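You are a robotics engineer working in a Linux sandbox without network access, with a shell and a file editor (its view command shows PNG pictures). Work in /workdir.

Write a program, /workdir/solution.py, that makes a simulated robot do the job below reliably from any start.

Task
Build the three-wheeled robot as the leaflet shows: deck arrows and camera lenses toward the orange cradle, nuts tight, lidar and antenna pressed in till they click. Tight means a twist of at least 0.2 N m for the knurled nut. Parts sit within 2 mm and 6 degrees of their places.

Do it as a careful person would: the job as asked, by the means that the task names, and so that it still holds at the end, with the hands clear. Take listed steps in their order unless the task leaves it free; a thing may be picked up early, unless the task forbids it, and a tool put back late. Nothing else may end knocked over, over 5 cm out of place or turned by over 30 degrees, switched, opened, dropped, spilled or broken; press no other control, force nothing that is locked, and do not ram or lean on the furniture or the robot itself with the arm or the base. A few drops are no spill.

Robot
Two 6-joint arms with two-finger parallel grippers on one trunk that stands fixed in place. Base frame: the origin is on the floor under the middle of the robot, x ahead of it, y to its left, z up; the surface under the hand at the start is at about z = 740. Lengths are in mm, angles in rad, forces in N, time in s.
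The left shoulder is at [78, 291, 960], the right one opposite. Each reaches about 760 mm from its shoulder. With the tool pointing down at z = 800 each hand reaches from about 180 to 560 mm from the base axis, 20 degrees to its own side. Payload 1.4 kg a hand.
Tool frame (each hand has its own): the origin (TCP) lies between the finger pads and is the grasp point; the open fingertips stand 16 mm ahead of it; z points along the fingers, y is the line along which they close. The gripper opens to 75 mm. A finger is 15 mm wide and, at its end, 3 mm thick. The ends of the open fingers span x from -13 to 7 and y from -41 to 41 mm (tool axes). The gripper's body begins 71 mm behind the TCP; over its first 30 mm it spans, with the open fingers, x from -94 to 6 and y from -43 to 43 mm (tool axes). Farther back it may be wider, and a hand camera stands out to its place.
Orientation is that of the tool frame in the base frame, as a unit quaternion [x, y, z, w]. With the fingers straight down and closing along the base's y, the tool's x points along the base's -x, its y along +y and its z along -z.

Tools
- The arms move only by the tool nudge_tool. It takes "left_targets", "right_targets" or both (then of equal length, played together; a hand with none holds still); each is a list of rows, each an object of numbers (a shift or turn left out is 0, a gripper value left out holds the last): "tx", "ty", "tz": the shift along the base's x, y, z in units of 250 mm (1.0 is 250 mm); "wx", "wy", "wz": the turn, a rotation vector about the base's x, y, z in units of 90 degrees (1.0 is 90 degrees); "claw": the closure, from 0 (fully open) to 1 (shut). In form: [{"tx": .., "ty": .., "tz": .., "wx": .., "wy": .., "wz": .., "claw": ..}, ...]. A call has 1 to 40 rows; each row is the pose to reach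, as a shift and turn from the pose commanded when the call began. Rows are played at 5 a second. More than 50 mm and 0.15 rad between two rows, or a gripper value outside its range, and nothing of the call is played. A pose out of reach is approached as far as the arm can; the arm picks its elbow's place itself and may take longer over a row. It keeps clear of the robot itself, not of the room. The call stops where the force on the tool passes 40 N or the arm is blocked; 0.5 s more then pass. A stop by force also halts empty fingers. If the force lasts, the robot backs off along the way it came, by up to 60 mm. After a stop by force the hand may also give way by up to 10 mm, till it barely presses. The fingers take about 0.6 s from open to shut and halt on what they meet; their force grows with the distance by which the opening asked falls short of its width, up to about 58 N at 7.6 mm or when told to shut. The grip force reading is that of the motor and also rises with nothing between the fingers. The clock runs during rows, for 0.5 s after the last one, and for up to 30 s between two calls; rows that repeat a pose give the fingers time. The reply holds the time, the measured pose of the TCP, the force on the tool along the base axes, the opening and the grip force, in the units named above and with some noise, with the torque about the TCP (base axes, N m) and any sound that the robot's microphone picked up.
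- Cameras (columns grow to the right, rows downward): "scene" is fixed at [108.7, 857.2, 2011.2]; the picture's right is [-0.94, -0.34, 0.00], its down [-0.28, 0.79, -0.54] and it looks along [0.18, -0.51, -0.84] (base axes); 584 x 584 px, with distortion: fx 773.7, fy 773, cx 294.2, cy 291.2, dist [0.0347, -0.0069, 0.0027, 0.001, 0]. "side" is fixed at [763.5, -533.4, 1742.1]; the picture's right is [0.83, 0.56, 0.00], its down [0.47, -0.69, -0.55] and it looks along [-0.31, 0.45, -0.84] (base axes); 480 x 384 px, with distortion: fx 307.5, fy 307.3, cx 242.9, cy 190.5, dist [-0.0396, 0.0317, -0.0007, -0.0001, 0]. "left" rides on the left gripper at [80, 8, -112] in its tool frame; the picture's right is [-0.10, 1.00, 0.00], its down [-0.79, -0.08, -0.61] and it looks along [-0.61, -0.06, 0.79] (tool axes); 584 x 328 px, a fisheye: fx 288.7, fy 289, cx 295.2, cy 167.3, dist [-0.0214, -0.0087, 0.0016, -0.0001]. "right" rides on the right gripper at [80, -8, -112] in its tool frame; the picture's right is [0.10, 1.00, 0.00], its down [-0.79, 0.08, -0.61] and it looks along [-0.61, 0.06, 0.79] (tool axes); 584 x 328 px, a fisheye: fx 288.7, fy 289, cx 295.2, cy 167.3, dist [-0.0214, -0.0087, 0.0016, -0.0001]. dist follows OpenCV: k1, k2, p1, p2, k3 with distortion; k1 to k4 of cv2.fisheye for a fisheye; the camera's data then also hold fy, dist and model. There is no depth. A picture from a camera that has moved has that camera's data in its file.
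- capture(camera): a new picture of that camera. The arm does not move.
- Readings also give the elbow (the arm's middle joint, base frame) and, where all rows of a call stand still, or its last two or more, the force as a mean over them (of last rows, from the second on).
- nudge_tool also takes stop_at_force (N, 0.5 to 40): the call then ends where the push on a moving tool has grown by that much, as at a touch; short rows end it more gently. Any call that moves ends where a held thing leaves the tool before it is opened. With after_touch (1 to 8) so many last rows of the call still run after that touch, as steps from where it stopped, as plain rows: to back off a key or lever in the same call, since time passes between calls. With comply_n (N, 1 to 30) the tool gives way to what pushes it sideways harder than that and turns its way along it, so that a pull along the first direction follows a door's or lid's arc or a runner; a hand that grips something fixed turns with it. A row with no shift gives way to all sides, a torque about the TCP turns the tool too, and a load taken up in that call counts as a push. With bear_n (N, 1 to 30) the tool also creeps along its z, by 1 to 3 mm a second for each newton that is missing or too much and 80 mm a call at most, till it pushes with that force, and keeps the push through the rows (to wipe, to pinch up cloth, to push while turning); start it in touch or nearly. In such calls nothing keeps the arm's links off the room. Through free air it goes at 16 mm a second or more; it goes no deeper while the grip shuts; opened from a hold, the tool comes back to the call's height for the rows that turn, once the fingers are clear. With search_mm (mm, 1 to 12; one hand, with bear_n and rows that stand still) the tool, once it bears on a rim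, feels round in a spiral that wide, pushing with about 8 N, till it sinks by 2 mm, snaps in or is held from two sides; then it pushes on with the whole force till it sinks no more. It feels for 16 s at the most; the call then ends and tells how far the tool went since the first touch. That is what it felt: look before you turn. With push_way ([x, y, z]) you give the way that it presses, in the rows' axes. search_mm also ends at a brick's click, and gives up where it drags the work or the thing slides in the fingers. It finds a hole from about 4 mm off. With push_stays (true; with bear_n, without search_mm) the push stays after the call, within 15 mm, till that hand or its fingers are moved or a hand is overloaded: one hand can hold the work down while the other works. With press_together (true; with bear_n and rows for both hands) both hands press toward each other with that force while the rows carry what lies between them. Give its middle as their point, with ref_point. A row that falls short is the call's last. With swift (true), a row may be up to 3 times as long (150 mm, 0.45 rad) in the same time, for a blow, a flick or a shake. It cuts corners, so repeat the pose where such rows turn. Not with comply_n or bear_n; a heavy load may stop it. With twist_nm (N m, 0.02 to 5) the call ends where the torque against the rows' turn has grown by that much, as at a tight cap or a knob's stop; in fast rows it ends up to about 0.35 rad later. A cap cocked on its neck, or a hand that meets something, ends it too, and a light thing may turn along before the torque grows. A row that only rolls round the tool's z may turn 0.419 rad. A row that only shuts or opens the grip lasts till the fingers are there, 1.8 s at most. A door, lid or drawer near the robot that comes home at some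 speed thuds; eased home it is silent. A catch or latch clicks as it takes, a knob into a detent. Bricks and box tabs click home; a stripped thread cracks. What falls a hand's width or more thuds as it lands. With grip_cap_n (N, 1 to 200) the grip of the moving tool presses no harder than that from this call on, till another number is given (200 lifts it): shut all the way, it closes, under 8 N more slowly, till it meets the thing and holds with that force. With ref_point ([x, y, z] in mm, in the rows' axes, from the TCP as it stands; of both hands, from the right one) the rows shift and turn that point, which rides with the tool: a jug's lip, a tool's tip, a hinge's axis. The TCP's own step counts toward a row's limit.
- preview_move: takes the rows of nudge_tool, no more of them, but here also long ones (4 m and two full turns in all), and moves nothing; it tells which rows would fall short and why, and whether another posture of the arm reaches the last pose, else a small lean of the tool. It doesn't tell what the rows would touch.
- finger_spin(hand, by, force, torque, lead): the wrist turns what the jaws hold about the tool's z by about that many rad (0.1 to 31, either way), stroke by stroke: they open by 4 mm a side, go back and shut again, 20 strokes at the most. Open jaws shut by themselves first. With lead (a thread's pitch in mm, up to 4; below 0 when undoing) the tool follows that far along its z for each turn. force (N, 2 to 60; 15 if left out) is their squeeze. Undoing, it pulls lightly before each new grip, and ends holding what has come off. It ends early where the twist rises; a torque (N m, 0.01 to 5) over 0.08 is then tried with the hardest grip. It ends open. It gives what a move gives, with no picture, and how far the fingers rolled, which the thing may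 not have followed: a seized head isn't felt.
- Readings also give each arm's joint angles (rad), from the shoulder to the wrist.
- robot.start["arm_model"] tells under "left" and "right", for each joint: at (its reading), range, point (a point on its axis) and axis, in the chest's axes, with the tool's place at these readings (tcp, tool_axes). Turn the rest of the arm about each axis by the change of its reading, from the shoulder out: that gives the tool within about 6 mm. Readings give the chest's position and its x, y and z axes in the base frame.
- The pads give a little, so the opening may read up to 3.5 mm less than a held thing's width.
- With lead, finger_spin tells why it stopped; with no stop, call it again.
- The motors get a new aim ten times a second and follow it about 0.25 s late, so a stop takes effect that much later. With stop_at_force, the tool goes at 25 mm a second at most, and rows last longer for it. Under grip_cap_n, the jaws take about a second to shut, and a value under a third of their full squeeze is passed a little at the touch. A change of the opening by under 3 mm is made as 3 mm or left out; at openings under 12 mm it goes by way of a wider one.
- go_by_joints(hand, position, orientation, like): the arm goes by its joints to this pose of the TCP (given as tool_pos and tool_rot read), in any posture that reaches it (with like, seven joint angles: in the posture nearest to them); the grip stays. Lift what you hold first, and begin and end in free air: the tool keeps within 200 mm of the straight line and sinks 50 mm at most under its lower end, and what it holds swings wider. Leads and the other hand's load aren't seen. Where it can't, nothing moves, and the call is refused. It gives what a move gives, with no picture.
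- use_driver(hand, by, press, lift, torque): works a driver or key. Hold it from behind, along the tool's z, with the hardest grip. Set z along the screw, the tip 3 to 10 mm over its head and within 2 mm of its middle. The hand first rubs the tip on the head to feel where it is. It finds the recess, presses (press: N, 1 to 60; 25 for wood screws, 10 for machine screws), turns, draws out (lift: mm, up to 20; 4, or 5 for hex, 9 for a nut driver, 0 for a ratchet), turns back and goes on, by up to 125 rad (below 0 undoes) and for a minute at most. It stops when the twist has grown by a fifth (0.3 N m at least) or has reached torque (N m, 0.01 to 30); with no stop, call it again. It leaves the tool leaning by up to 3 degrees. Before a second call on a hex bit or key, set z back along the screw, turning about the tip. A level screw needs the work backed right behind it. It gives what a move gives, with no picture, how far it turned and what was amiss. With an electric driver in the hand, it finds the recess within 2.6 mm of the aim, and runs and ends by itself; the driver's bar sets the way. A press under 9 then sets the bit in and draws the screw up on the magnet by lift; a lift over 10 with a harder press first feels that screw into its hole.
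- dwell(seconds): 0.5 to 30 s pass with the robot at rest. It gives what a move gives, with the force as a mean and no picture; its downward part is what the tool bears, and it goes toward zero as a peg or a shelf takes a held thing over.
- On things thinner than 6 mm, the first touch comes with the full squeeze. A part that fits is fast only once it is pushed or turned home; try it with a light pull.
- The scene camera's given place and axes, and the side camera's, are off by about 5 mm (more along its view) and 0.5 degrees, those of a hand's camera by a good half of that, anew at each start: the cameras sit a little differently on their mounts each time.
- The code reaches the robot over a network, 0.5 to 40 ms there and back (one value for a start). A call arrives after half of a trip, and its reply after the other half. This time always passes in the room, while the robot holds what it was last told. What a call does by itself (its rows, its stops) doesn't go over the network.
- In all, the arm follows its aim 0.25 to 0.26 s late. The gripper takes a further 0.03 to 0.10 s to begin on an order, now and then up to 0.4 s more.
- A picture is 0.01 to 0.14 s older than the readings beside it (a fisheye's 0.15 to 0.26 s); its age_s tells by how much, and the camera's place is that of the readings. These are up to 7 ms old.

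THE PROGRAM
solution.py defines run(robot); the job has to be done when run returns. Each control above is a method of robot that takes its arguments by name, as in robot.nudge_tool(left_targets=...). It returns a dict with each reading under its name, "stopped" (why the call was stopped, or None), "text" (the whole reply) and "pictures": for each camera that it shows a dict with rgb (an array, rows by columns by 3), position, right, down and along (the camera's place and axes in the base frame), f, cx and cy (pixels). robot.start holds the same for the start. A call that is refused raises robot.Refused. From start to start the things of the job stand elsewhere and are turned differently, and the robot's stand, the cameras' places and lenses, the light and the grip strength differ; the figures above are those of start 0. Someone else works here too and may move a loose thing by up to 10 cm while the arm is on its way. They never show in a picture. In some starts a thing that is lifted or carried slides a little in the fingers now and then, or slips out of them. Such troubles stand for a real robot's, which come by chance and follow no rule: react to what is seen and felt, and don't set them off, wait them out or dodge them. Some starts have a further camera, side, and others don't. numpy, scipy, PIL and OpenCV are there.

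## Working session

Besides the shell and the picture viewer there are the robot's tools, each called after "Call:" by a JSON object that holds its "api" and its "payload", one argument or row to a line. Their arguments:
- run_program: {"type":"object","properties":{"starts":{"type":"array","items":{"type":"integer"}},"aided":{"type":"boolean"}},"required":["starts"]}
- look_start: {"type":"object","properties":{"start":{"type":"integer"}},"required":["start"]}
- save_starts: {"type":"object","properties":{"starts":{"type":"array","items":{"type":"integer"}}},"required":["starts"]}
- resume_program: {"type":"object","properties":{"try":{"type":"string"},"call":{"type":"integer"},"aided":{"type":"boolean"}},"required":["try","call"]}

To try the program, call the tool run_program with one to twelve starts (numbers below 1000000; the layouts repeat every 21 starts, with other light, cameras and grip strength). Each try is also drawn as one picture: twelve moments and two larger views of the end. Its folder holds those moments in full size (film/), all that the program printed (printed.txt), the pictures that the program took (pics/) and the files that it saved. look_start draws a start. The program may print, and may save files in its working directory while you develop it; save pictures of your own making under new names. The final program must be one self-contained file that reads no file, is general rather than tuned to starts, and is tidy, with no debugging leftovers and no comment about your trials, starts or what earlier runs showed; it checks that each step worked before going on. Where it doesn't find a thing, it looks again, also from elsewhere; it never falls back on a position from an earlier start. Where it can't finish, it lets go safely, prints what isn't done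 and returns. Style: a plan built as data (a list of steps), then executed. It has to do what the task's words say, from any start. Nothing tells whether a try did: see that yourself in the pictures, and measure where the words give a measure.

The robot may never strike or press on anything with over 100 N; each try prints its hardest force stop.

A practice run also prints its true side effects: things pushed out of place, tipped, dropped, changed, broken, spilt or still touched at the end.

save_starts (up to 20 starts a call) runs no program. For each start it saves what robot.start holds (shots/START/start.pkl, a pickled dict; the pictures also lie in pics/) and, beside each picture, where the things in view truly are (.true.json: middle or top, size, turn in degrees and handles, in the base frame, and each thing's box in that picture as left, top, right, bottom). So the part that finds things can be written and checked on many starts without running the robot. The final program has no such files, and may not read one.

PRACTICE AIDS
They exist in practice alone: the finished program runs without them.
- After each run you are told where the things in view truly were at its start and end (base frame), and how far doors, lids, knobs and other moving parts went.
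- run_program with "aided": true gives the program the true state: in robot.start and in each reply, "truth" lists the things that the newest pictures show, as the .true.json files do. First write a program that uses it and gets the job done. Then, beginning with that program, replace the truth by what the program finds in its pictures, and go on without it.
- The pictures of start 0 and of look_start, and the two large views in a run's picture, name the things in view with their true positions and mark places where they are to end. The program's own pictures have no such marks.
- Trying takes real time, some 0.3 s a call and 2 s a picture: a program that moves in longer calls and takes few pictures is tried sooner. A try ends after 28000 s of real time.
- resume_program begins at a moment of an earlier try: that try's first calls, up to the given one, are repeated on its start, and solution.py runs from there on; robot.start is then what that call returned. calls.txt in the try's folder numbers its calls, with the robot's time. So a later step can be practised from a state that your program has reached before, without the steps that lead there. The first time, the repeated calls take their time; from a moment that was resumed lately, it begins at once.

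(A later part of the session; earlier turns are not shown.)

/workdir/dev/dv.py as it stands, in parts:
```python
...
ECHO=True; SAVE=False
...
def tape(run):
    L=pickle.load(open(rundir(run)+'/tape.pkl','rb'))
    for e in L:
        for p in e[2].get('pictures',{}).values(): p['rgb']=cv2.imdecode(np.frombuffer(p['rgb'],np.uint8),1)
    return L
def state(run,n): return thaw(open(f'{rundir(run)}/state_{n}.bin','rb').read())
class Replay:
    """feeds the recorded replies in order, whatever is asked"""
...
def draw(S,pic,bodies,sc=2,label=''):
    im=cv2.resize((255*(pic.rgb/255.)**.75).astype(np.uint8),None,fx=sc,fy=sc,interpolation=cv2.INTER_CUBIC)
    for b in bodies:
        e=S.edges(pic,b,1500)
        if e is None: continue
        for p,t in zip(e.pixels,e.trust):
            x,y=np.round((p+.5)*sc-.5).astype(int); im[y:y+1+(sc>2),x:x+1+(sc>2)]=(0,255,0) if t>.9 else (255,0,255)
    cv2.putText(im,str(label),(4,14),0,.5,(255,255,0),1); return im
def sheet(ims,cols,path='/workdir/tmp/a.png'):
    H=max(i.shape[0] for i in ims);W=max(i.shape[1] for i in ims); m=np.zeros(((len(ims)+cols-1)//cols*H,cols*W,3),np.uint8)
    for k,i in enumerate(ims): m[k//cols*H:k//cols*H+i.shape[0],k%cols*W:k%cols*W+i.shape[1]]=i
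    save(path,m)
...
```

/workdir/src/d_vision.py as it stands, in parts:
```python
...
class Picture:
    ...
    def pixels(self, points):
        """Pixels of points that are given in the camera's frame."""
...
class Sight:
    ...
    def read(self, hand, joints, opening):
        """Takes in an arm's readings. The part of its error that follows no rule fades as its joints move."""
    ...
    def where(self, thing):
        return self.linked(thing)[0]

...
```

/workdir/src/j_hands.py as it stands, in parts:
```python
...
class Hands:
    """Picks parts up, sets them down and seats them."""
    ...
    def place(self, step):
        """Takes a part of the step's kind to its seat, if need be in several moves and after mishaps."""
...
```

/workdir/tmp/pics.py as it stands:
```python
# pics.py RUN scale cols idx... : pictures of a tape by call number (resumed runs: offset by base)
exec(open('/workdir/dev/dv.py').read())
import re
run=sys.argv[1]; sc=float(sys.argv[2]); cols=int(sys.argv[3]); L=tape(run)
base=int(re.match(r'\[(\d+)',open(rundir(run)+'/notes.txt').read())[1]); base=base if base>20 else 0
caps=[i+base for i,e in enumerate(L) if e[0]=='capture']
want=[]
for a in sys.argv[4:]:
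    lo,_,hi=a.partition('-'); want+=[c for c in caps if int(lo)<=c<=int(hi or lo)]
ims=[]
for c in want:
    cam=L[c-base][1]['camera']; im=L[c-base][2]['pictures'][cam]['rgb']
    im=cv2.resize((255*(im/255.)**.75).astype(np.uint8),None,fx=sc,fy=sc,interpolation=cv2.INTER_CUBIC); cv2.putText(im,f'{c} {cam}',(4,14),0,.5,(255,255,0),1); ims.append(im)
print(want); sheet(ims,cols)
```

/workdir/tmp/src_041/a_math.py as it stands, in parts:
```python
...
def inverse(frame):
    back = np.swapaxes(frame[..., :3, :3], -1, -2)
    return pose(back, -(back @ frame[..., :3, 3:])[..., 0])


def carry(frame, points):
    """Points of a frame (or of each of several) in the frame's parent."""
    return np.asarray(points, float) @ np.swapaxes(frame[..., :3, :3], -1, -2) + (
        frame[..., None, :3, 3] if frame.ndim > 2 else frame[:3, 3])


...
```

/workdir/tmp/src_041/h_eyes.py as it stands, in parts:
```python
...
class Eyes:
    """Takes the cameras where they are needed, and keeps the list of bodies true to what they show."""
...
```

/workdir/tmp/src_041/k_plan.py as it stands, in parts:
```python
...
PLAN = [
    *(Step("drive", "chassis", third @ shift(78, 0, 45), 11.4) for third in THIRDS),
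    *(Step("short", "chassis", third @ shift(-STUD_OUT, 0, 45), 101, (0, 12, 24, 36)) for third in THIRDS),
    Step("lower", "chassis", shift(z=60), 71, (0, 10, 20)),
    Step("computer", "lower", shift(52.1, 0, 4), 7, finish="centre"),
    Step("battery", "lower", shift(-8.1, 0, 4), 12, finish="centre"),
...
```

```bash
cd /workdir; for d in runs/041_*; do echo $d; awk '/=== STEP 3 /{exit} {print}' $d/notes.txt | grep "^ *[0-9]* *verify\|TROUBLE\| move \|relocate\|gripped" | sed 's/  */ /g' | cut -c1-120; done | head -150
```

```text
runs/041_start211
[60 234s] move left 35.10 True [455.87 31.3 785. ] [-35.12 33.56 109.96 22.28 10.89 32.55] [-37.54 42.59 90.64 22.77 -17
[72 256s] gripped 35.40 35.10 52.80
[97 296s] move left 35.10 False [387.84 118.1 761.81] [ 2.52 20.45 133.06 26.29 3.04 -102.25] [-32.51 48.38 84.61 50.89 
[106 306s] gripped 35.40 35.10 52.70
[119 327s] move right 51.20 True [572.45 -36.17 785. ] [ 46.06 47.6 92.77 16.42 7.12 101.15] [ 16.04 63.56 60.34 32.34 -
[131 341s] gripped 53.10 51.20 52.70
[156 385s] move left 51.20 True [571.8 99.03 785.01] [ 13.44 51.85 82.14 57.67 -30.99 -50.43] [-10.85 59.18 65.26 40.92 
[165 396s] gripped 52.80 51.20 53.20
runs/041_start214
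[62 207s] move left 35.10 True [397.46 -73.7 785. ] [-53.55 16.48 139.96 1.05 -2.33 31.32] [-52.2 48.38 78.81 34.08 -22.
[71 227s] gripped 35.40 35.10 55.30
[97 287s] move right 51.20 False [ 400.47 -261.74 761.81] [ 59.6 67.3 52.55 47.19 -13.56 65.55] [ -9.04 30.25 135.15 -3.
[108 301s] gripped 52.80 51.20 56.00
[121 323s] move right 35.10 True [ 514.03 -141.2 785. ] [ -7.05 33.04 115.96 28.6 -11.8 68.63] [ 23.93 56.98 62.82 60.99
[130 332s] gripped 35.40 35.10 55.70
[163 396s] move left 51.20 True [515.05 -5.91 784.97] [ 12.65 12.85 150.14 -8.31 -2.47 46.38] [-24.88 57.33 66.77 41.87 
[173 410s] gripped 53.10 51.20 55.90
runs/041_start217
[62 234s] move right 35.10 True [ 446.76 -122.03 785. ] [47.5 55.32 66.58 47.9 9.2 47.09] [24.09 40.2 91.25 36. 5.58 23.
[71 256s] gripped 35.50 35.10 50.80
[108 325s] move right 35.10 False [ 361.04 -596.63 761.81] [59.9 62.37 59.52 37.53 30.67 54.57] [-49.08 47.87 85.95 48.9
[118 338s] gripped 35.60 35.10 50.90
[131 362s] move right 35.10 True [ 563.07 -190. 785.01] [-26.02 58.67 77.58 54.61 32.8 -64.13] [ 23.86 63.55 56.29 58.97
[142 373s] gripped 35.50 35.10 51.00
[180 438s] move left 51.20 True [564.15 -55.01 785. ] [16.43 68. 50.36 54.02 34.53 30.43] [-33.35 64.06 55.06 35.4 -15.8
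[190 451s] gripped 52.90 51.20 51.00
runs/041_start218
[61 251s] move left 35.10 True [392.42 31.74 785. ] [-42.15 26.65 126.74 34.67 -8.49 54.3 ] [-35.06 51.35 72.64 56.57 0.
[71 273s] gripped 35.60 35.10 54.00
[132 386s] move left 35.10 False [350.5 134.62 761.81] [25. 51.95 79.22 36.83 20.09 18.81] [-31.43 26.93 122.76 21.72 -1
[142 396s] gripped 35.60 35.10 54.30
[155 419s] move right 35.10 False [ 430.7 -463.71 761.81] [55.18 50.79 84.89 17.67 2.36 27.94] [-26.3 33.14 117.18 6.71 
[165 430s] gripped 35.60 35.10 54.20
[178 453s] relocate (drive) ([ 433.99 -463.77 762. ])
[184 461s] move right 51.20 True [510.69 -35.25 784.97] [-37.86 46.79 96.4 23.5 -42.62 -25.05] [30.58 56.99 64.17 50.76 
[194 471s] gripped 52.50 51.20 54.10
[224 531s] move left 35.10 True [508.58 100.15 784.97] [25.51 44.42 92.86 15.59 -1.25 15.56] [-23.95 58.17 57.91 63.21 -
[235 544s] gripped 35.90 35.10 53.30
runs/041_start219
[60 230s] move left 35.10 True [500.7 27.3 785. ] [-34.06 34.21 108.62 21.22 -9.41 -27.18] [-34.82 46.24 83.68 25.24 -16
[69 249s] gripped 35.60 35.10 55.70
[96 295s] move left 35.10 False [432.64 116.83 761.81] [ -9.85 43.48 101.01 54.86 -2.95 86.03] [-18.25 43.2 97.95 39.19 
[105 306s] gripped 35.60 35.10 55.60
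[118 330s] move right 51.20 True [617.29 -40.42 785. ] [ 53.53 61.58 62.71 34.57 16.13 -33.73] [ 17.4 63.57 60.86 25.46 
[131 344s] gripped 52.60 51.20 55.80
[151 382s] TROUBLE the right arm was stopped: right hand out of reach, approached as far as the arm can 
[159 394s] move left 51.20 True [614.67 93.23 784.99] [ 30.14 32.39 129.74 -23.67 24.12 23.62] [-23.73 64.39 55.75 38.08
[169 405s] gripped 53.20 51.20 56.40
runs/041_start220
[60 215s] move left 35.10 False [385.92 554.96 761.81] [ 6.8 41.88 99.15 20.68 1.79 8.36] [ 34.62 46.16 90.34 42.58 -18.
[70 236s] gripped 35.50 35.10 50.10
[83 263s] move left 35.10 True [454.6 80.43 785. ] [ 20.43 37.08 103.26 32.06 1.9 20.45] [-26.74 53.79 68. 51.61 -2.75 -
[92 273s] gripped 35.50 35.10 49.40
[134 352s] move left 35.10 False [411.82 -9.31 761.81] [20.96 53.95 78.34 28.48 17.04 41.37] [-38.2 45.17 95.13 15. 10.1
[143 362s] gripped 35.80 35.10 49.70
[157 389s] relocate (drive) ([414.4 -8.89 762.29])
[234 495s] move right 51.20 True [571.54 13.32 784.99] [48.5 43.22 94.43 35.95 40.99 87.76] [ 22.06 62.15 61.61 31.18 -1
[237 502s] relocate (drive) ([406.87 -17.61 758.15])
[313 619s] move left 35.10 False [405.74 -8. 761.81] [ 31.4 56.49 73.32 59.42 -25.9 -87.25] [-38.64 44.87 96.6 13.85 9.7
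[324 634s] gripped 35.50 35.10 50.30
[337 665s] relocate (drive) ([430.39 -32.78 808.6 ])
[344 679s] move right 35.10 False [ 459.55 -453.47 761.81] [ 40.14 45.53 89.76 33.25 0.82 -67.8 ] [-16.27 45.38 88.8 45.
[347 685s] relocate (nut) ([437.22 -73.17 739. ])
[353 694s] move right 35.10 False [ 459.88 -457.43 761.81] [ 40.12 45.32 90.03 33.03 0.65 -67.98] [-16.77 45.67 88.22 46
[362 707s] gripped 35.50 35.10 50.20
[375 725s] relocate (drive) ([ 460.67 -457.42 761.55])
[381 734s] move right 51.20 True [571.54 13.21 784.99] [ 34.85 27.53 122.69 7.54 -8.47 -61.4 ] [ 23.78 60.52 62.88 33.62
[384 740s] relocate (drive) ([400.33 -61.06 763.09])
[390 750s] move right 51.20 True [571.5 13.07 784.97] [ 33.12 30.08 117.42 14.97 -12.75 -62.61] [ 23.77 60.46 63.08 33.4
[401 763s] gripped 52.80 51.20 49.60
[454 853s] TROUBLE the drive unit does not sit right 
[455 856s] move right 51.20 True [569.66 12.22 784.97] [ 21.48 55.23 81.15 7.12 -13.21 84.34] [ 22.1 60.85 63.89 30.11 -
[466 867s] gripped 53.00 51.20 50.50
[497 924s] move right 51.20 False [394.79 -5.53 761.81] [-40.46 65.35 63.96 77.28 -22.19 91.04] [ 24.43 37.15 124.89 -9.
[507 935s] gripped 53.30 51.20 50.00
[520 953s] move left 51.20 True [572.84 147.71 785.16] [-32.91 45.4 100.19 4.54 34.51 28.6 ] [-17.19 61.28 58.72 43.82 -
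[524 959s] relocate (drive) ([395.73 -0.06 762.61])
[566 1013s] move left 51.20 True [572.66 147.67 785.18] [-26.87 41.71 111.39 -4.58 53.91 52.88] [ -3.39 59.49 66.67 32.9
[569 1020s] relocate (drive) ([390.87 -1.36 756.61])
[576 1033s] move left 51.20 True [572.63 147.57 785.18] [-29.52 44.96 102.74 0.09 42.22 20.95] [-11.45 56.14 69.29 32.84
[580 1040s] relocate (drive) ([389.73 0.2 763.64])
[586 1050s] move left 51.20 True [572.69 147.55 785.17] [-35.4 43.58 101.45 6.06 30.76 36.17] [-17.24 61.25 58.52 44.03 
[596 1062s] gripped 53.30 51.20 49.50
[659 1193s] relocate (drive) ([574.75 145.33 787.03])
[665 1203s] TROUBLE the drive unit does not sit right 
[666 1206s] move left 51.20 True [573.78 146.53 785.14] [-17.26 50.31 83.46 17.32 -25.52 -73.82] [-17.57 61.02 59.22 43.
[669 1210s] relocate (drive) ([570.2 147.18 789.11])
[675 1222s] move left 51.20 True [573.78 146.98 785.16] [-16.26 60.09 60.7 41.6 -22.78 -71.23] [-17.38 61.21 59.22 43.43
[684 1235s] gripped 52.60 51.20 50.10
[722 1303s] relocate (drive) ([571.69 147.09 788.73])
[728 1312s] TROUBLE the drive unit does not sit right 
[729 1315s] move left 51.20 True [573.14 146.61 785.17] [-17.59 60.46 58.98 44.74 -26.58 -73.09] [-16.85 52.64 77.81 24.
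[742 1325s] gripped 52.80 51.20 49.80
[818 1463s] relocate (drive) ([575.54 145.55 788.9 ])
[824 1473s] TROUBLE the drive unit does not sit right 
[825 1476s] move left 51.20 True [573.35 146.26 785.14] [-19.78 60.02 62.99 39.24 -34.17 -75.54] [-19.23 53.3 79.67 21.4
[828 1479s] relocate (drive) ([576.59 144.28 788.53])
[834 1488s] move left 51.20 True [573.31 146.05 785.14] [-16.24 47.89 91.67 6.42 -22.43 -75.41] [-17.56 59.93 61.25 42.7
[837 1493s] relocate (drive) ([575.9 145.57 787.47])
[843 1502s] move left 51.20 True [573.38 146.32 785.15] [-10.01 55.07 72.78 28.06 -2.03 -66.93] [-11.55 55.72 71.07 31.6
[852 1512s] gripped 53.80 51.20 50.30
[852 1512s] TROUBLE the fingers do not hold the drive unit as meant 
[855 1515s] move left 51.20 True [573.38 146.47 785.12] [-15.86 56.98 67.7 34.28 -21.1 -69.51] [-17.33 60.34 61.23 42.2 
[867 1525s] gripped 52.80 51.20 49.10
[896 1573s] TROUBLE the drive unit does not sit right 
[900 1580s] relocate (battery) ([787.33 411.42 741.08])
[912 1596s] relocate (battery) ([785.51 410.24 739.98])
[921 1614s] relocate (drive) ([571.79 138.55 739.34])
[927 1626s] move left 51.20 True [573.15 145.36 785.08] [-20.29 62.11 57.83 45.62 -34.48 -76.77] [-19.65 52.48 80.85 20.
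[930 1632s] relocate (drive) ([575.91 143.38 787.32])
runs/041_start222
[61 240s] move right 51.20 False [ 281.73 -493.92 761.81] [ 59.8 42.56 102.74 11.82 -32.51 -17.42] [-25.38 13.28 153.16 
[70 262s] gripped 53.30 51.20 54.80
[84 285s] move left 35.10 True [301.51 30.32 785. ] [-28.58 21.87 136. 27.77 -9.99 57.94] [-43.07 37.57 98.01 44.99 0.56
[94 296s] gripped 35.60 35.10 54.70
[121 343s] move left 35.10 False [238.43 124.85 761.81] [ 21.31 14.31 141.43 24.38 -1.3 21.08] [-31.13 29.53 124.85 34.2
[130 353s] gripped 35.60 35.10 55.00
[143 374s] move right 35.10 True [418.54 -37.28 785. ] [64.28 58.6 62.75 56.69 2.99 51.64] [ 35.77 46.98 78.66 53.63 -15
[155 387s] gripped 35.60 35.10 54.80
[183 444s] move right 35.10 False [247.31 114.06 761.81] [-45.07 30.99 119.03 31.89 4.28 55.95] [ 67.94 58.65 66.89 51.9
[192 456s] gripped 35.60 35.10 55.40
[206 486s] move left 35.10 True [418.19 97.88 785. ] [-44.56 16.49 137.47 16.2 7.09 29.61] [-23.15 41.87 90.73 48.14 0.2
[216 500s] gripped 35.60 35.10 55.00
runs/041_start225
[60 226s] move left 35.10 False [486.77 504.09 761.81] [ -3.64 27.44 123.13 7.8 14.01 34.24] [ 21.93 52.5 76.62 47.97 -2
[69 245s] gripped 35.50 35.10 50.40
[82 267s] move left 35.10 True [438.98 79.45 785. ] [ 22.37 35.14 103.44 41.79 -0.22 22.18] [-27.79 52.21 69.55 58.67 0.
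[91 276s] gripped 35.50 35.10 50.00
[115 316s] move left 35.10 False [362.55 -0.26 761.81] [ 24.77 42.76 94.46 29.48 -18.31 -80.83] [-45.11 37.08 103.94 21.
[124 327s] gripped 35.90 35.10 50.10
[138 355s] relocate (drive) ([363.55 -1.29 763. ])
[145 367s] move right 51.20 True [555.9 12.37 784.99] [ 36.45 31.37 121.93 2.31 3.56 87.95] [ 22.01 59.6 66.71 28.77 -10
[148 373s] relocate (drive) ([370.58 3.44 761.49])
[155 388s] move right 35.10 False [ 553.72 -464.93 761.81] [ 59.95 41.65 109.51 12.02 24.57 -69.54] [ -7.69 63.79 60.95 
[158 394s] relocate (drive) ([369.98 3.7 761.76])
[165 408s] move right 51.20 True [555.93 12.35 784.99] [ 36.62 39.74 100.83 32.28 3.56 91.55] [ 22.11 59.78 66.88 28.46 
[175 421s] gripped 53.00 51.20 49.70
[198 461s] move left 35.10 True [557.01 147.42 785.01] [ 57.45 68.68 56.05 72.75 29.14 -56.37] [-29.48 63.01 55.62 61.46
[211 476s] gripped 35.50 35.10 49.50
runs/041_start227
[61 225s] move left 35.10 True [349.63 78.72 785. ] [ -7.71 20.36 130.37 30.4 -0.7 -7.69] [-33.44 40.13 93.21 47.31 0.53
[70 243s] gripped 35.40 35.10 55.80
[93 279s] move left 35.10 False [312.94 174.13 761.81] [ 9.71 22.04 130.8 27.9 -0.8 9.81] [-11.91 29.84 124.85 29.68 10.
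[102 288s] gripped 35.70 35.10 55.50
[115 309s] move right 35.10 True [465.87 10.47 784.99] [64.28 53.8 73.43 27.77 1.97 1.7 ] [ 29.75 60.85 56.28 63.79 -37.
[119 316s] relocate (drive) ([310.23 175.59 762.31])
[126 329s] move right 35.10 True [465.92 10.47 784.99] [71.47 66.56 50.66 47.45 22.83 4.44] [ 32.54 59.92 56.76 62.53 -3
[136 343s] gripped 36.00 35.10 56.30
[166 407s] move left 35.10 True [466.4 145.79 784.98] [ 25.16 24.7 123.53 32.38 -1.3 25.28] [-26.66 46.1 82.61 51.97 0.4
```

```bash
cd /workdir; cat tmp/n7.py; cat tmp/rp4.py; grep -n "^\[13[6-9] \|^\[14[6-9] " runs/041_start225/notes.txt | sed 's/  */ /g' | cut -c1-260 | head -60
```

```text
import sys
SRC='/workdir/tmp/src_041'
exec(open('/workdir/dev/dv.py').read().replace("'/workdir/src/*.py'","SRC+'/*.py'")); ECHO=False
run,cp,stop,k=sys.argv[1],*map(int,sys.argv[2:5])
L=tape(run); R=Replay(L,cp,stop); eyes=state(run,cp); eyes.rig.robot=R; H=Hands(eyes); S=eyes.sight
o=Eyes.relocate
def rel(self,b):
    o(self,b)
    sheet([draw(S,p,[b for b in S.bodies if b.kind in('long','upper','racks')],2) for p in self.album[-2:]],1)
    self.rig.robot=None; self.rig.troubles=None; self.keep(0); open('/workdir/tmp/st225.bin','wb').write(freeze(self)); raise Replay.End
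Eyes.relocate=rel
try: H.place(PLAN[k])
except (Replay.End,Trouble): pass
for b in eyes.parts('long'): print(S.where(b).round(2))
"""rp4.py RUN checkpoint stop step [SRC]: replays a resumed or whole run, drawing the chassis after every shot"""
import sys,glob,re
SRC=sys.argv[5] if len(sys.argv)>5 else '/workdir/src'
exec(open('/workdir/dev/dv.py').read().replace("'/workdir/src/*.py'","SRC+'/*.py'")); ECHO=False
run,cp,stop,k=sys.argv[1],int(sys.argv[2]),int(sys.argv[3]),int(sys.argv[4])
base=int(re.match(r'\[(\d+)',open(rundir(run)+'/notes.txt').read())[1]); base=base if base>20 else 0
L=tape(run); R=Replay(L,cp-base,stop-base); eyes=state(run,cp); eyes.rig.robot=R; H=Hands(eyes); S=eyes.sight
ims=[]
orig=Eyes.shoot
def shoot(self,camera):
    p=orig(self,camera)
    ims.append(draw(S,p,[self.chassis]+[b for b in S.bodies if b.kind==PLAN[k].kind],1.7,f'{R.i+base} {camera}'))
    print(R.i+base,camera,'chassis',S.where(self.chassis)[:3,3].round(1),'zero',np.degrees(S.belief.values[camera,'zero']).round(2),'rest',np.degrees(S.belief.values[camera,'rest']).round(2),'q',np.degrees(S.postures[camera].joints).round())
    return p
Eyes.shoot=shoot
try: H.place(PLAN[k])
except Replay.End: pass
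print('\n'.join(n for n in _NOTES if 'fit' in n and 'chassis' in n)[-3500:])
sheet(ims[-int(os.environ.get('N',4)):],2)
447:[138 354s] fit left chassis 0.88 320 (4.14 11471.35) moved [-0.21 -0.33 0.22 -0.06 0.03 -0.04] sd [1.39 1.51 1.07 0.24 0.24 0.17]
448:[138 354s] fit left upper 0.75 63 (2.76 1005.81) moved [-0.02 -0.46 0.77 -0.09 0.02 0.03] sd [0.62 0.39 0.43 0.16 0.15 0.17]
449:[138 355s] fit left drive 0.23 238 (0.25 9450.01) moved [-2.19 -2.2 0.22 -3.36 1.57 -1.61] sd [2.19 2.19 2.11 3.03 3.04 3.01]
450:[138 355s] fit left nut 0.89 51 (4.30 450.29) moved [-0.9 0.07 0.4 0.16 0.74 -0.44] sd [0.51 0.38 0.35 0.73 0.78 3.74]
451:[138 355s] relocate (drive) ([363.55 -1.29 763. ])
468:[148 373s] fit right chassis 0.80 320 (4.25 11320.24) moved [-0.86 2.59 0.27 0.17 0.01 0.17] sd [1.79 1.57 2.01 0.25 0.28 0.2 ]
469:[148 373s] fit right upper 0.73 26 (2.62 364.76) moved [ 0.07 -0.03 0.18 -0.03 -0.01 0.01] sd [0.56 0.32 0.49 0.14 0.15 0.15]
470:[148 373s] fit right lower 0.67 90 (4.27 1088.36) moved [ 0.12 -0.09 -0.5 -0.04 0.02 0. ] sd [0.62 0.31 0.53 0.12 0.12 0.14]
471:[148 373s] fit right drive 0.38 200 (0.72 8818.62) moved [ 0.19 -0.03 -0.17 -0.18 0.42 -0.11] sd [0.46 0.4 0.57 1.38 2.05 0.55]
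472:[148 373s] fit right short 0.88 54 (2.43 711.87) moved [-0.32 -0.07 0.25 -0.08 0.12 1.67] sd [0.45 0.23 0.34 0.32 0.31 3.59]
473:[148 373s] relocate (drive) ([370.58 3.44 761.49])
```

```bash
cd /workdir; ls runs/041_start225/state_* | head -5; ls runs/041_start220/state_*; cat > tmp/d1.py <<'E'
import sys
SRC='/workdir/tmp/src_041'
exec(open('/workdir/dev/dv.py').read().replace("'/workdir/src/*.py'","SRC+'/*.py'")); ECHO=False
run,cp,stop,k=sys.argv[1],*map(int,sys.argv[2:5]); want=list(map(int,sys.argv[5:]))
L=tape(run); R=Replay(L,cp,stop); eyes=state(run,cp); eyes.rig.robot=R; H=Hands(eyes); S=eyes.sight
ims=[]
o=Eyes.shoot
def shoot(self,camera):
    p=o(self,camera)
    if R.i in want:
        st=S.random.bit_generator.state
        ds=[b for b in S.bodies if b.kind=='drive' and not b.seated]
        a=draw(S,p,ds,3,R.i); b=draw(S,p,[],3)
        d=min(ds,key=lambda b:norm(S.where(b)[:3,3]-S.where(p)[:3,3])); c=(p.pixels(carry(inverse(S.where(p)),S.where(d)[:3,3]))*3).astype(int)
        x0,y0=np.clip(c[0]-330,0,a.shape[1]-660),np.clip(c[1]-250,0,a.shape[0]-500)
        ims.extend([a[y0:y0+500,x0:x0+660],b[y0:y0+500,x0:x0+660]])
        S.random.bit_generator.state=st
    return p
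Eyes.shoot=shoot
try: H.place(PLAN[k])
except (Replay.End,Trouble): pass
sheet(ims,2)
E
python tmp/d1.py 041_225 $(ls runs/041_start225/state_* | sed 's/.*_//;s/.bin//' | sort -n | sed -n 2p) 160 1 138 148 158
```

```text
runs/041_start225/state_115.bin
runs/041_start225/state_198.bin
runs/041_start225/state_287.bin
runs/041_start225/state_323.bin
runs/041_start225/state_361.bin
runs/041_start220/state_134.bin
runs/041_start220/state_497.bin
runs/041_start220/state_60.bin
```

View /workdir/tmp/a.png

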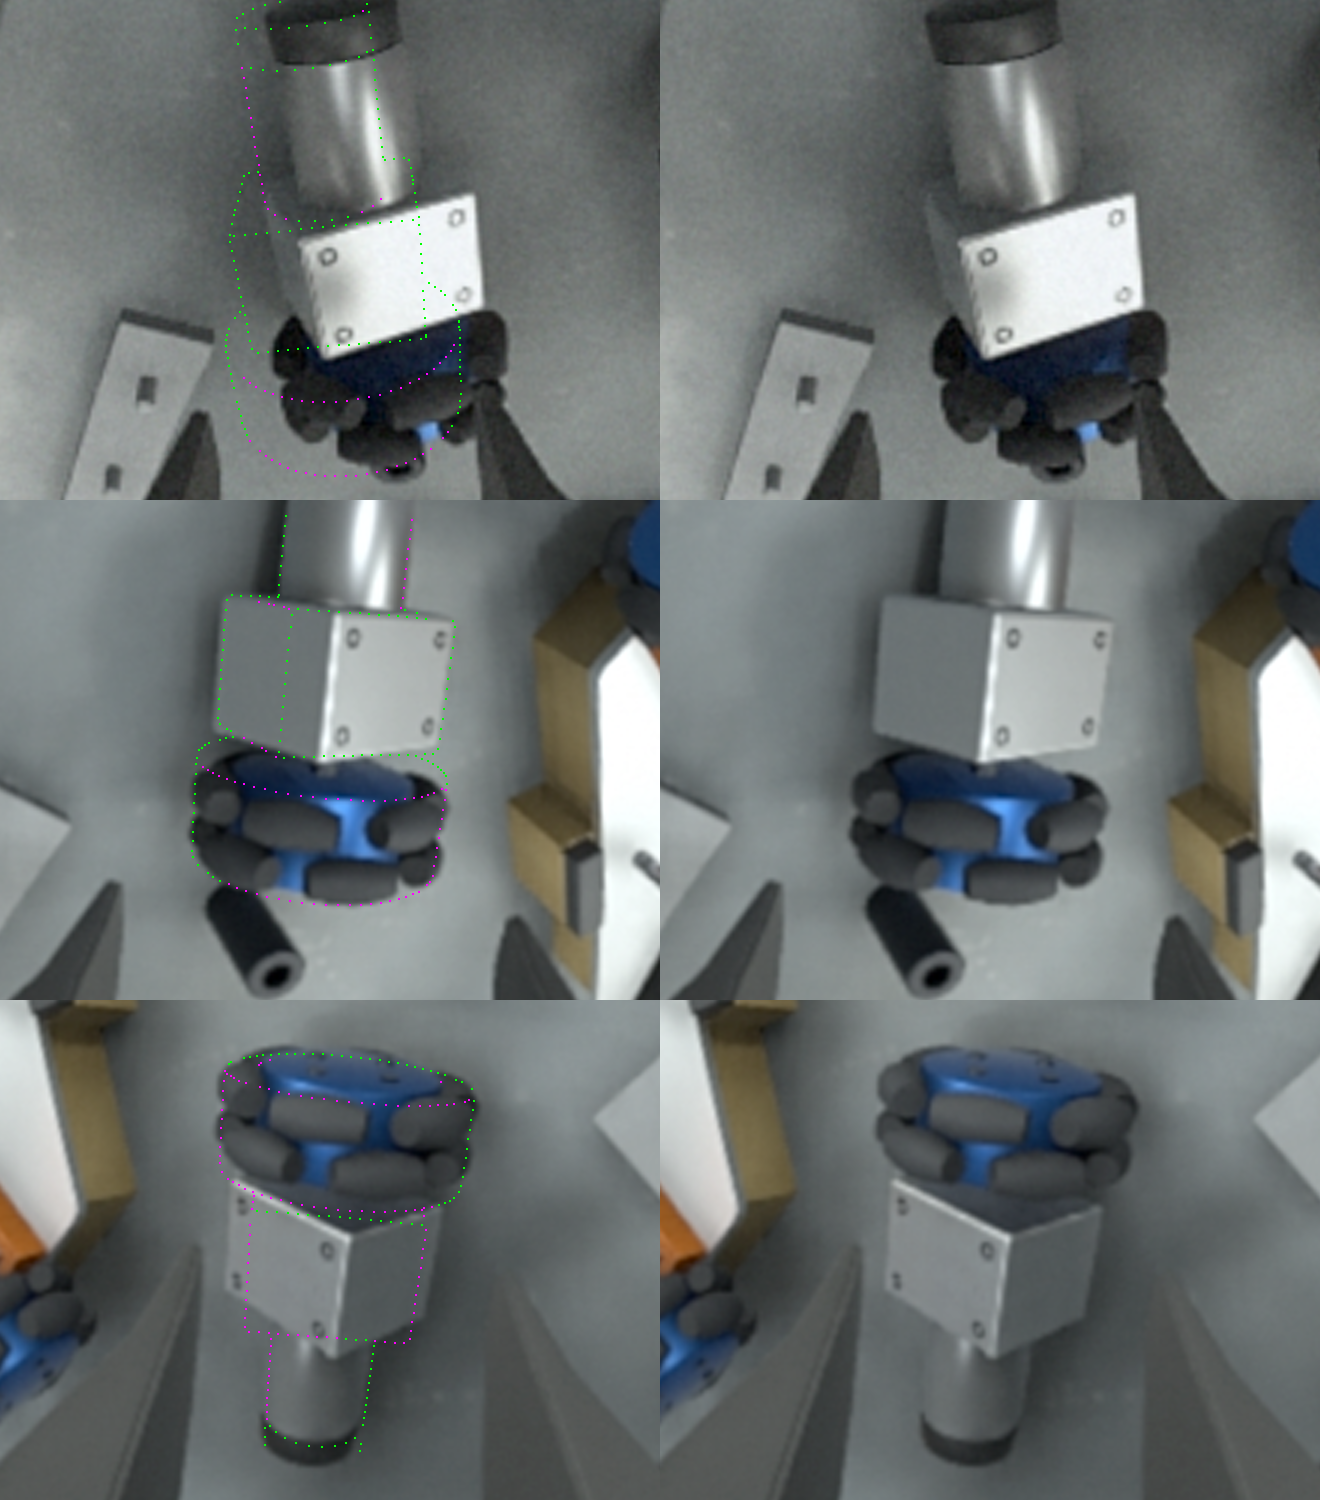

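```bash
cd /workdir; for d in runs/04[01]_* runs/039_*; do awk '/=== STEP 3 /{exit} {print}' $d/notes.txt | awk -v d=$d '/ move /{m=$0} /set down/{s=$0; f=1} f&&/fit .* drive/{n++; if($0~/sd \[2\.|sd \[ 2\./){print d; print m; print s; print $0; f=0}}' | sed 's/  */ /g' | cut -c1-190; done | grep -v "^runs" | sed 's/ sd .*//' | head -90
```

```text
[97 296s] move left 35.10 False [387.84 118.1 761.81] [ 2.52 20.45 133.06 26.29 3.04 -102.25] [-32.51 48.38 84.61 50.89 -1.64 27.43]
[114 322s] set down [-1.02 1.51 -1.34 -0.07 0.23 0.15]
[119 327s] fit left drive 0.63 192 (1.89 7887.65) moved [ 0.48 -0.03 -1.45 0.71 2.6 -0.44]
[97 287s] move right 51.20 False [ 400.47 -261.74 761.81] [ 59.6 67.3 52.55 47.19 -13.56 65.55] [ -9.04 30.25 135.15 -3.59 -26.94 71.42]
[116 318s] set down [-2.91 -0.43 0.02 -0.59 0.56 -0.11]
[121 323s] fit right drive 0.53 185 (2.55 6193.49) moved [-6.19 -0.86 0.93 0.23 -6.65 -1.36]
[108 325s] move right 35.10 False [ 361.04 -596.63 761.81] [59.9 62.37 59.52 37.53 30.67 54.57] [-49.08 47.87 85.95 48.99 -25.16 -94.49]
[126 357s] set down [-0.58 1.5 -0.41 0.22 0.13 0.21]
[131 362s] fit right drive 0.47 165 (2.41 9308.59) moved [-3.53 4.92 -1.05 -2.56 -3.22 -2.31]
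[132 386s] move left 35.10 False [350.5 134.62 761.81] [25. 51.95 79.22 36.83 20.09 18.81] [-31.43 26.93 122.76 21.72 -16.28 -60.14]
[150 413s] set down [ 1.12 0.53 -0.62 -0.2 -0.21 0.23]
[155 418s] fit left drive 0.62 225 (2.00 8858.41) moved [ 1.88 -4.38 -1.6 8.05 5.02 -0.63]
[155 419s] move right 35.10 False [ 430.7 -463.71 761.81] [55.18 50.79 84.89 17.67 2.36 27.94] [-26.3 33.14 117.18 6.71 -10.8 -24.1 ]
[173 447s] set down [-2.78 0.91 0.33 0.11 0.51 0.02]
[178 453s] fit right drive 0.19 224 (0.17 9226.35) moved [ 1. 0.49 0.05 2.26 1.14 -4.34]
[96 295s] move left 35.10 False [432.64 116.83 761.81] [ -9.85 43.48 101.01 54.86 -2.95 86.03] [-18.25 43.2 97.95 39.19 3.78 -93.27]
[113 325s] set down [ 0.43 -1.58 -5.3 -0.29 -0.07 -0.27]
[118 330s] fit left drive 0.61 231 (1.61 7192.86) moved [ 4.05 0.96 -5.27 2.46 9.67 -0.55]
[60 215s] move left 35.10 False [385.92 554.96 761.81] [ 6.8 41.88 99.15 20.68 1.79 8.36] [ 34.62 46.16 90.34 42.58 -18.59 -85.13]
[78 257s] set down [-0.77 -1.26 -1.06 -0.34 0.08 -0.07]
[83 262s] fit left drive 0.53 225 (0.97 8975.77) moved [ 6.18 4.1 -1.1 -4.06 7.54 -1.21]
[134 352s] move left 35.10 False [411.82 -9.31 761.81] [20.96 53.95 78.34 28.48 17.04 41.37] [-38.2 45.17 95.13 15. 10.11 19.43]
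[152 383s] set down [-0.64 1.67 -0.5 0.31 0.37 0.19]
[157 389s] fit left drive 0.37 204 (0.64 8875.53) moved [-4.72 -1.86 -0.41 4.58 -5.98 -3.56]
[353 694s] move right 35.10 False [ 459.88 -457.43 761.81] [ 40.12 45.32 90.03 33.03 0.65 -67.98] [-16.77 45.67 88.22 46.3 -3.34 -76.76]
[370 721s] set down [-0.35 -0.28 1.07 -0.13 0.15 0.13]
[375 725s] fit right drive 0.36 220 (0.84 7743.43) moved [-5.06 1.75 -1.08 0.68 -0.02 0.02]
[497 924s] move right 51.20 False [394.79 -5.53 761.81] [-40.46 65.35 63.96 77.28 -22.19 91.04] [ 24.43 37.15 124.89 -9.08 -23.61 93.87]
[515 949s] set down [-1.98 -3.42 -3.93 -1.49 0.81 -0.57]
[520 953s] fit right drive 0.52 231 (1.02 7515.97) moved [-1.26 2.13 -3.25 -3.47 2.34 1. ]
[61 240s] move right 51.20 False [ 281.73 -493.92 761.81] [ 59.8 42.56 102.74 11.82 -32.51 -17.42] [-25.38 13.28 153.16 -7.44 31.32 82.34]
[79 280s] set down [-2.78 2.56 0.9 0.52 0.63 -0.02]
[84 285s] fit right drive 0.58 145 (2.94 7391.48) moved [1.79 2. 1.32 2.74 3.19 4.02]
[121 343s] move left 35.10 False [238.43 124.85 761.81] [ 21.31 14.31 141.43 24.38 -1.3 21.08] [-31.13 29.53 124.85 34.23 8.54 -45.52]
[138 368s] set down [-0.22 0.66 -0.02 0.3 -0.1 -0.15]
[143 373s] fit left drive 0.48 228 (1.23 8148.43) moved [-0.88 5.17 -0.23 0.14 -0.87 -2.75]
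[183 444s] move right 35.10 False [247.31 114.06 761.81] [-45.07 30.99 119.03 31.89 4.28 55.95] [ 67.94 58.65 66.89 51.97 -2.93 -36.95]
[201 481s] set down [-0.19 -0.66 -2.11 -0.03 -0.07 -0.13]
[206 485s] fit right drive 0.55 214 (1.94 8563.19) moved [-0.93 -0.04 -1.77 -1.11 0.18 -0. ]
[60 226s] move left 35.10 False [486.77 504.09 761.81] [ -3.64 27.44 123.13 7.8 14.01 34.24] [ 21.93 52.5 76.62 47.97 -26.15 -82.28]
[77 262s] set down [-1.08 0.09 -0.75 -0.06 0.2 0.22]
[82 267s] fit left drive 0.54 215 (0.48 9163.72) moved [-6.01 -1.45 -0.64 3.95 -9.56 1.4 ]
[115 316s] move left 35.10 False [362.55 -0.26 761.81] [ 24.77 42.76 94.46 29.48 -18.31 -80.83] [-45.11 37.08 103.94 21.02 5.18 13.99]
[133 350s] set down [ 0.25 1.68 -0.88 0.25 0.24 0.21]
[138 355s] fit left drive 0.23 238 (0.25 9450.01) moved [-2.19 -2.2 0.22 -3.36 1.57 -1.61]
[93 279s] move left 35.10 False [312.94 174.13 761.81] [ 9.71 22.04 130.8 27.9 -0.8 9.81] [-11.91 29.84 124.85 29.68 10.99 -71.55]
[110 304s] set down [ 0.51 -0.04 -0.5 0.12 -0.08 -0.16]
[115 309s] fit left drive 0.43 225 (0.52 8400.13) moved [-2.25 1.34 0.16 -1.39 -1.45 1.78]
[94 285s] move left 35.10 False [524.23 189.89 761.81] [ 9.32 18.73 135.87 26.55 -0.39 9.36] [ -5.73 68.81 50.51 66.65 10.38 -65.3 ]
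[111 307s] set down [ 1.07 1.32 -0.47 0.72 -0.48 -0.24]
[116 313s] fit left drive 0.66 216 (1.43 7421.28) moved [ 0.01 2.24 -0.84 -0.15 -2.07 -0.84]
[130 366s] move left 35.10 False [424.03 117.61 761.81] [ 0.31 42.57 93.34 43.91 -2.3 0.31] [-15.2 41.95 100.15 38.14 11.51 -90.2 ]
[148 394s] set down [-0.8 0.53 -0.32 0.24 0.18 -0.17]
[153 399s] fit left drive 0.42 221 (0.31 7773.07) moved [-1.84 0.51 0.22 -0.49 -0.96 2.06]
[218 498s] move left 35.10 False [425.7 112.2 761.81] [-25.3 30.34 119.35 13.11 16.87 79.67] [-25.72 36.61 106.15 21.78 10.67 32.79]
[235 525s] set down [ 1.45 0.88 -0.23 0.38 -0.12 0.14]
[240 532s] fit left drive 0.57 214 (1.65 8974.64) moved [ 4.22 2.18 -0.4 -3.63 7.27 1.25]awk: fatal: cannot open file `runs/041_start228/notes.txt' for reading: No such file or directory
```

```bash
cd /workdir; cat tmp/n1.py; python tmp/n1.py 041_225 128 138; python tmp/pics.py 041_225 1.5 2 127 131 138 140
```

```text
exec(open('/workdir/dev/dv.py').read()); ECHO=False
run=sys.argv[1]; a,b=int(sys.argv[2]),int(sys.argv[3]); L=tape(run)
def q6(r,h):
    q=np.array(r[h+'_joint angles']); s=SIDE[h]; return np.degrees([s*q[0],q[1],q[3],q[4],s*(q[5]-np.pi/2),s*q[6]])
for i in range(a,b+1):
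    n,kw,r,_=L[i]
    if n=='nudge_tool':
        h='left' if 'left_targets' in kw else 'right'
        rows=kw[h+'_targets']
        print(i,h,len(rows),{k:v for k,v in kw.items() if 'targets' not in k},'q',q6(r,h).round(1),'pos',np.round(r[h+'_tool_pos'],1),'F',r[h+'_force'],'M',r[h+'_ft_torque'],r[h+'_gripper_width'],r['stopped'], 'j7', r[h+'_joint angles'][2])
    else: print(i,n,kw)
128 right 14 {} q [-26.5  -9.7 100.4  65.9  -1.3   0.3] pos [ 309.  -419.6 1039.1] F [1.7, 0.3, 2.3] M [0.0, -0.06, 0.03] 74.9 None j7 0.0
129 left 32 {} q [-44.9  31.2 103.   22.6   8.3  15.5] pos [355.7 -12.  820.6] F [0.3, 0.2, -0.8] M [0.02, 0.05, 0.0] 35.5 None j7 0.0
130 dwell {'seconds': 0.5}
131 capture {'camera': 'left'}
132 left 5 {} q [-44.6  35.3 104.4  16.6   7.2  16.5] pos [363.7 -11.1 790.1] F [-0.1, -0.6, -0.7] M [-0.05, 0.09, 0.04] 35.5 None j7 0.0
133 left 6 {} q [-45.   36.  104.7  15.2   7.5  16.7] pos [362.3 -15.2 785.6] F [-1.0, 0.5, 5.5] M [-0.01, 0.03, 0.1] 35.5 None j7 0.0
134 left 2 {} q [-44.9  35.8 104.6  15.4   7.4  16.7] pos [363.7 -14.7 787. ] F [-0.4, -0.2, -0.7] M [-0.02, 0.02, -0.02] 35.5 None j7 0.0
135 left 2 {} q [-44.9  35.8 104.6  15.3   7.4  16.6] pos [363.7 -15.1 787.2] F [1.0, -1.5, -0.2] M [0.05, 0.05, 0.02] 45.6 None j7 0.0
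136 left 9 {} q [-44.5  30.4 101.1  24.1   7.4  16.9] pos [366.6 -13.2 833.8] F [-1.5, 0.2, -2.5] M [-0.03, -0.03, 0.08] 45.6 None j7 0.0
137 dwell {'seconds': 0.5}
138 capture {'camera': 'left'}
[127, 131, 138]
```

```bash
cd /workdir; W=190 ./n 041_start220 | awk -F'[][ ]' '$2>=401 && $2<=497' | grep -v "  see\|doubt\|TEXT\|checkpoint" | head -90
```

```text
[401 763s] gripped 52.80 51.20 49.60
[404 767s] see (0.62) 1.71 0.59
[404 767s] see (0.61) 1.80 0.58
[404 767s] see (0.60) 2.26 0.56
[407 772s] see (0.56) 0.59 0.55
[407 772s] see (0.56) 0.92 0.54
[407 773s] see (0.57) 1.87 0.54
[409 778s] hover [-5.18 -1.61 10.69 -4.57 0.16 0.18]
[412 781s] see (0.63 0.62) 0.89 0.61
[412 781s] see (0.64 0.61) 1.06 0.61
[412 781s] see (0.63 0.63) 1.03 0.62
[412 781s] see (0.66 0.58) 1.52 0.60
[412 782s] see (0.62 0.62) 1.10 0.60
[412 783s] see (0.62 0.58) 2.09 0.57
[413 785s] approach [-2.66 -2.95 4.62 -5.31 0.51 0.08] lean [-4.78 0.68 0. ]
[414 786s] rub 0 [-2.94 -0.32 1.05 -5.47 0.66 0.34] swing 7 lag [ 0.59 1.39 -1.01 0.3 0.11 -0.08]
[415 788s] rub 1 [-6.2 -1.79 -5.25 -5.99 1.45 0.19] swing 7.00 lag [-0.58 1.04 -1.06 -0.19 -0.12 -0.08]
[418 791s] see (0.58 0.58) 0.66 0.57
[418 791s] see (0.60 0.60) 0.73 0.59
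[418 791s] see (0.58 0.59) 0.94 0.57
[418 791s] see (0.61 0.58) 1.00 0.58
[418 792s] see (0.56 0.60) 0.65 0.57
[418 793s] see (0.43 0.00) 9.79 0.21
[418 793s] missed [-6.11 0.66 -4.99 -6.52 1.8 0.4 ]
[422 799s] see (0.59 0.66) 0.53 0.62
[422 800s] see (0.65 0.59) 0.48 0.61
[422 800s] see (0.59 0.66) 0.68 0.62
[422 800s] see (0.65 0.60) 0.65 0.61
[422 800s] see (0.61 0.67) 0.91 0.62
[422 801s] see (0.58 0.60) 6.38 0.48
[423 803s] hover [-6.67 -1.98 6.95 -5.17 0.8 0.25]
[426 806s] see (0.61 0.64) 0.74 0.61
[426 806s] see (0.64 0.60) 0.75 0.61
[426 806s] see (0.61 0.60) 1.10 0.59
[426 806s] see (0.64 0.61) 0.97 0.61
[426 807s] see (0.60 0.60) 1.07 0.58
[426 807s] see (0.64 0.59) 2.78 0.57
[427 810s] approach [-1.98 -2.65 7.2 -4.85 0.47 0.01] lean [-4.77 0.69 0. ]
[428 812s] rub 0 [-3.36 0.4 1.9 -5.2 0.89 0.29] swing 7 lag [ 0.44 1.47 -0.92 0.04 -0.01 -0.09]
[429 813s] rub 1 [-3.75 -2.2 -0.6 -5.28 1.02 0.1 ] swing 7.00 lag [-0.53 1.55 -1.1 0.17 -0. 0.02]
[430 815s] rub 2 [-3.38 0.44 -0.28 -5.28 1.05 0.3 ] swing 8.16 lag [ 0.53 1.7 -1.19 -0.06 -0.01 -0.08]
[431 816s] rub 3 [-3.24 -3.02 -0.2 -5.27 1.05 0.03] swing 9.30 lag [-0.66 1.72 -1.41 -0.12 0.01 0.03]
[432 818s] rub 4 [-1.4 2.6 -0.29 -5.18 0.98 0.6 ] swing 10.11 lag [ 0.51 1.26 -0.81 -0.45 0.12 0.03]
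[433 820s] rub 5 [-3.44 -0.44 -6.52 -5.54 1.61 0.3 ] swing 10.06 lag [-1.01 1.01 -0.86 -0.63 -0. 0.02]
[434 822s] down [-0.59 0.56 -6.19 0.39 0.58 0.17] 5.21 to 0.00 stride 8.88 lag [-0.2 -2.28 1.44 -4.08 -0.98 0.69]
[435 825s] rub 0 [-1.53 2.94 -8.26 0.46 0.61 0.46] swing 7 lag [ 0.34 1.6 -0.75 0.66 0.32 0.01]
[436 827s] rub 1 [-1.73 0.03 -8.26 0.44 0.67 0.18] swing 7.00 lag [-0.63 1.6 -0.74 0.56 0.32 0.02]
[437 828s] rub 2 [-1.53 2.54 -8.25 0.44 0.64 0.43] swing 8.03 lag [ 0.44 1.56 -0.65 0.54 0.31 0.02]
[438 830s] rub 3 [-1.78 -0.14 -8.46 0.41 0.72 0.15] swing 9.23 lag [-0.84 1.58 -0.64 0.47 0.31 0. ]
[439 832s] rub 4 [-1.48 2.51 -8.4 0.43 0.71 0.36] swing 10.36 lag [ 0.65 1.55 -0.55 0.48 0.3 -0.1 ]
[440 834s] rub 5 [-1.6 -0.57 -8.55 0.43 0.72 0.11] swing 11.50 lag [-1.01 1.58 -0.56 0.46 0.32 0.01]
[441 835s] down [-1.39 1.93 -9.06 0.38 0.7 0.29] 2.34 to 0.00 stride 6.85 lag [ 0.45 2.31 1.62 -2.42 2.03 0.75]
[447 841s] verify 0.43 [-2.01 -0.94 -1.37 -1.85 -0.57 1.58] 0.54 [-2.48 -1.03 -3.97 4.65 -5.26 1.31]
[451 848s] verify 0.46 [-2.26 -0.82 -1.54 -1.91 -0.04 1.41] 0.54 [-3.38 -1.49 -2.5 -0.82 0.05 -0.44]
[454 853s] verify 0.47 [-2.31 -0.5 -1.91 -1.13 -0.97 1.34] 0.53 [-3.42 -1.19 -2.83 -6.09 9.69 -0.25]
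[454 853s] TROUBLE the drive unit does not sit right 
[455 856s] plan drive direct 7.23 best 7.23 pick 3.66 seat 4.69
[455 856s] move right 51.20 True [569.66 12.22 784.97] [ 21.48 55.23 81.15 7.12 -13.21 84.34] [ 22.1 60.85 63.89 30.11 -11.06 83.92]
[464 865s] pick miss [ 1.47 -0.43 0.46 0.3 0.19 0.18] above 34.98 opening 62.20
[466 867s] gripped 53.00 51.20 50.50
[469 872s] see (0.58) 2.64 0.53
[469 872s] see (0.58) 2.72 0.54
[469 872s] see (0.00) 0.00 0.30
[472 876s] see (0.55) 0.56 0.54
[472 876s] see (0.55) 0.85 0.54
[472 877s] see (0.00) 0.00 0.30
[474 883s] hover [-5.8 -1.65 11.47 -4.99 0.22 0.18]
[477 886s] see (0.58 0.56) 1.03 0.55
[477 886s] see (0.55 0.53) 1.32 0.52
[477 886s] see (0.58 0.55) 1.11 0.55
[477 886s] see (0.56 0.53) 2.02 0.51
[477 887s] see (0.51 0.49) 2.66 0.46
[477 887s] see (0.55 0.50) 3.13 0.47
[478 890s] approach [-2.25 -2.02 5.83 -5.05 0.39 -0.06] lean [-4.77 0.73 0. ]
[479 891s] rub 0 [-3.95 0.51 -0.23 -5.38 0.91 0.25] swing 7 lag [ 0.52 1.3 -0.92 -0.1 0.2 -0.06]
[480 893s] rub 1 [-2.97 -2.26 -0.44 -5.39 0.8 -0.01] swing 7.00 lag [-0.48 1.51 -1.05 -0.1 0.09 -0.05]
[481 895s] rub 2 [-2.79 0.53 -0.24 -5.31 0.78 0.25] swing 8.09 lag [ 0.62 1.58 -1.28 -0.07 0.19 -0.07]
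[482 896s] rub 3 [-2.16 -3.92 -0.58 -5.37 0.78 -0.17] swing 9.18 lag [-0.52 1.36 -1.17 -0.21 0.08 -0.06]
[483 898s] rub 4 [-0.84 1.29 -0.45 -5.37 0.58 0.34] swing 9.60 lag [ 0.61 1.34 -0.96 -0.22 -0.02 -0.06]
[484 900s] rub 5 [-0.94 -4.65 -0.94 -5.36 0.62 -0.23] swing 9.71 lag [-0.52 1.53 -1.25 -0.11 -0.01 -0.05]
[485 902s] rub 6 [-0.49 1.45 -0.62 -5.39 0.51 0.29] swing 9.54 lag [ 0.57 1.53 -1.31 -0.12 -0.14 -0.16]
[486 904s] rub 7 [-0.5 -2.68 -1.09 -5.4 0.54 -0.04] swing 9.30 lag [-0.7 1.47 -1.45 -0.11 -0.13 -0.07]
[487 906s] rub 8 [ 0.25 1.49 -2.89 -5.64 0.5 0.28] swing 9.84 lag [ 0.51 1.14 -1.15 -0.26 -0.43 -0.16]
[488 908s] rub 9 [ 0.3 -2.68 -5.72 -5.54 0.94 -0.01] swing 10.38 lag [-0.79 0.97 -0.55 -0.68 -0.02 -0.06]
[489 911s] down [ 4.41 -1.15 -6.84 0.38 -1.09 0.02] 4.56 to 0.00 stride 9.68 lag [-0.3 -2.29 0.6 -1.86 -1.77 1.05]
[490 914s] rub 0 [ 4.19 1.43 -8.53 0.37 -1.11 0.28] swing 7 lag [ 0.42 1.43 -0.43 0.32 0.22 -0.17]
[491 915s] down [ 3.77 -0.29 -9.25 0.82 -0.59 -0.3 ] 2.15 to 0.00 stride 6.87 lag [-0.23 2.28 0.81 1.56 -0.27 0.13]
[497 922s] verify 0.49 [-1.06 -0.38 -0.88 -2.14 -0.5 -0.82] 0.47 [-1.08 -0.34 -1.05 -2.31 -0.22 -0.74]
[497 923s] === STEP 2 drive
[497 924s] plan drive direct inf best 11.70 pick 3.44 seat 3.14
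```

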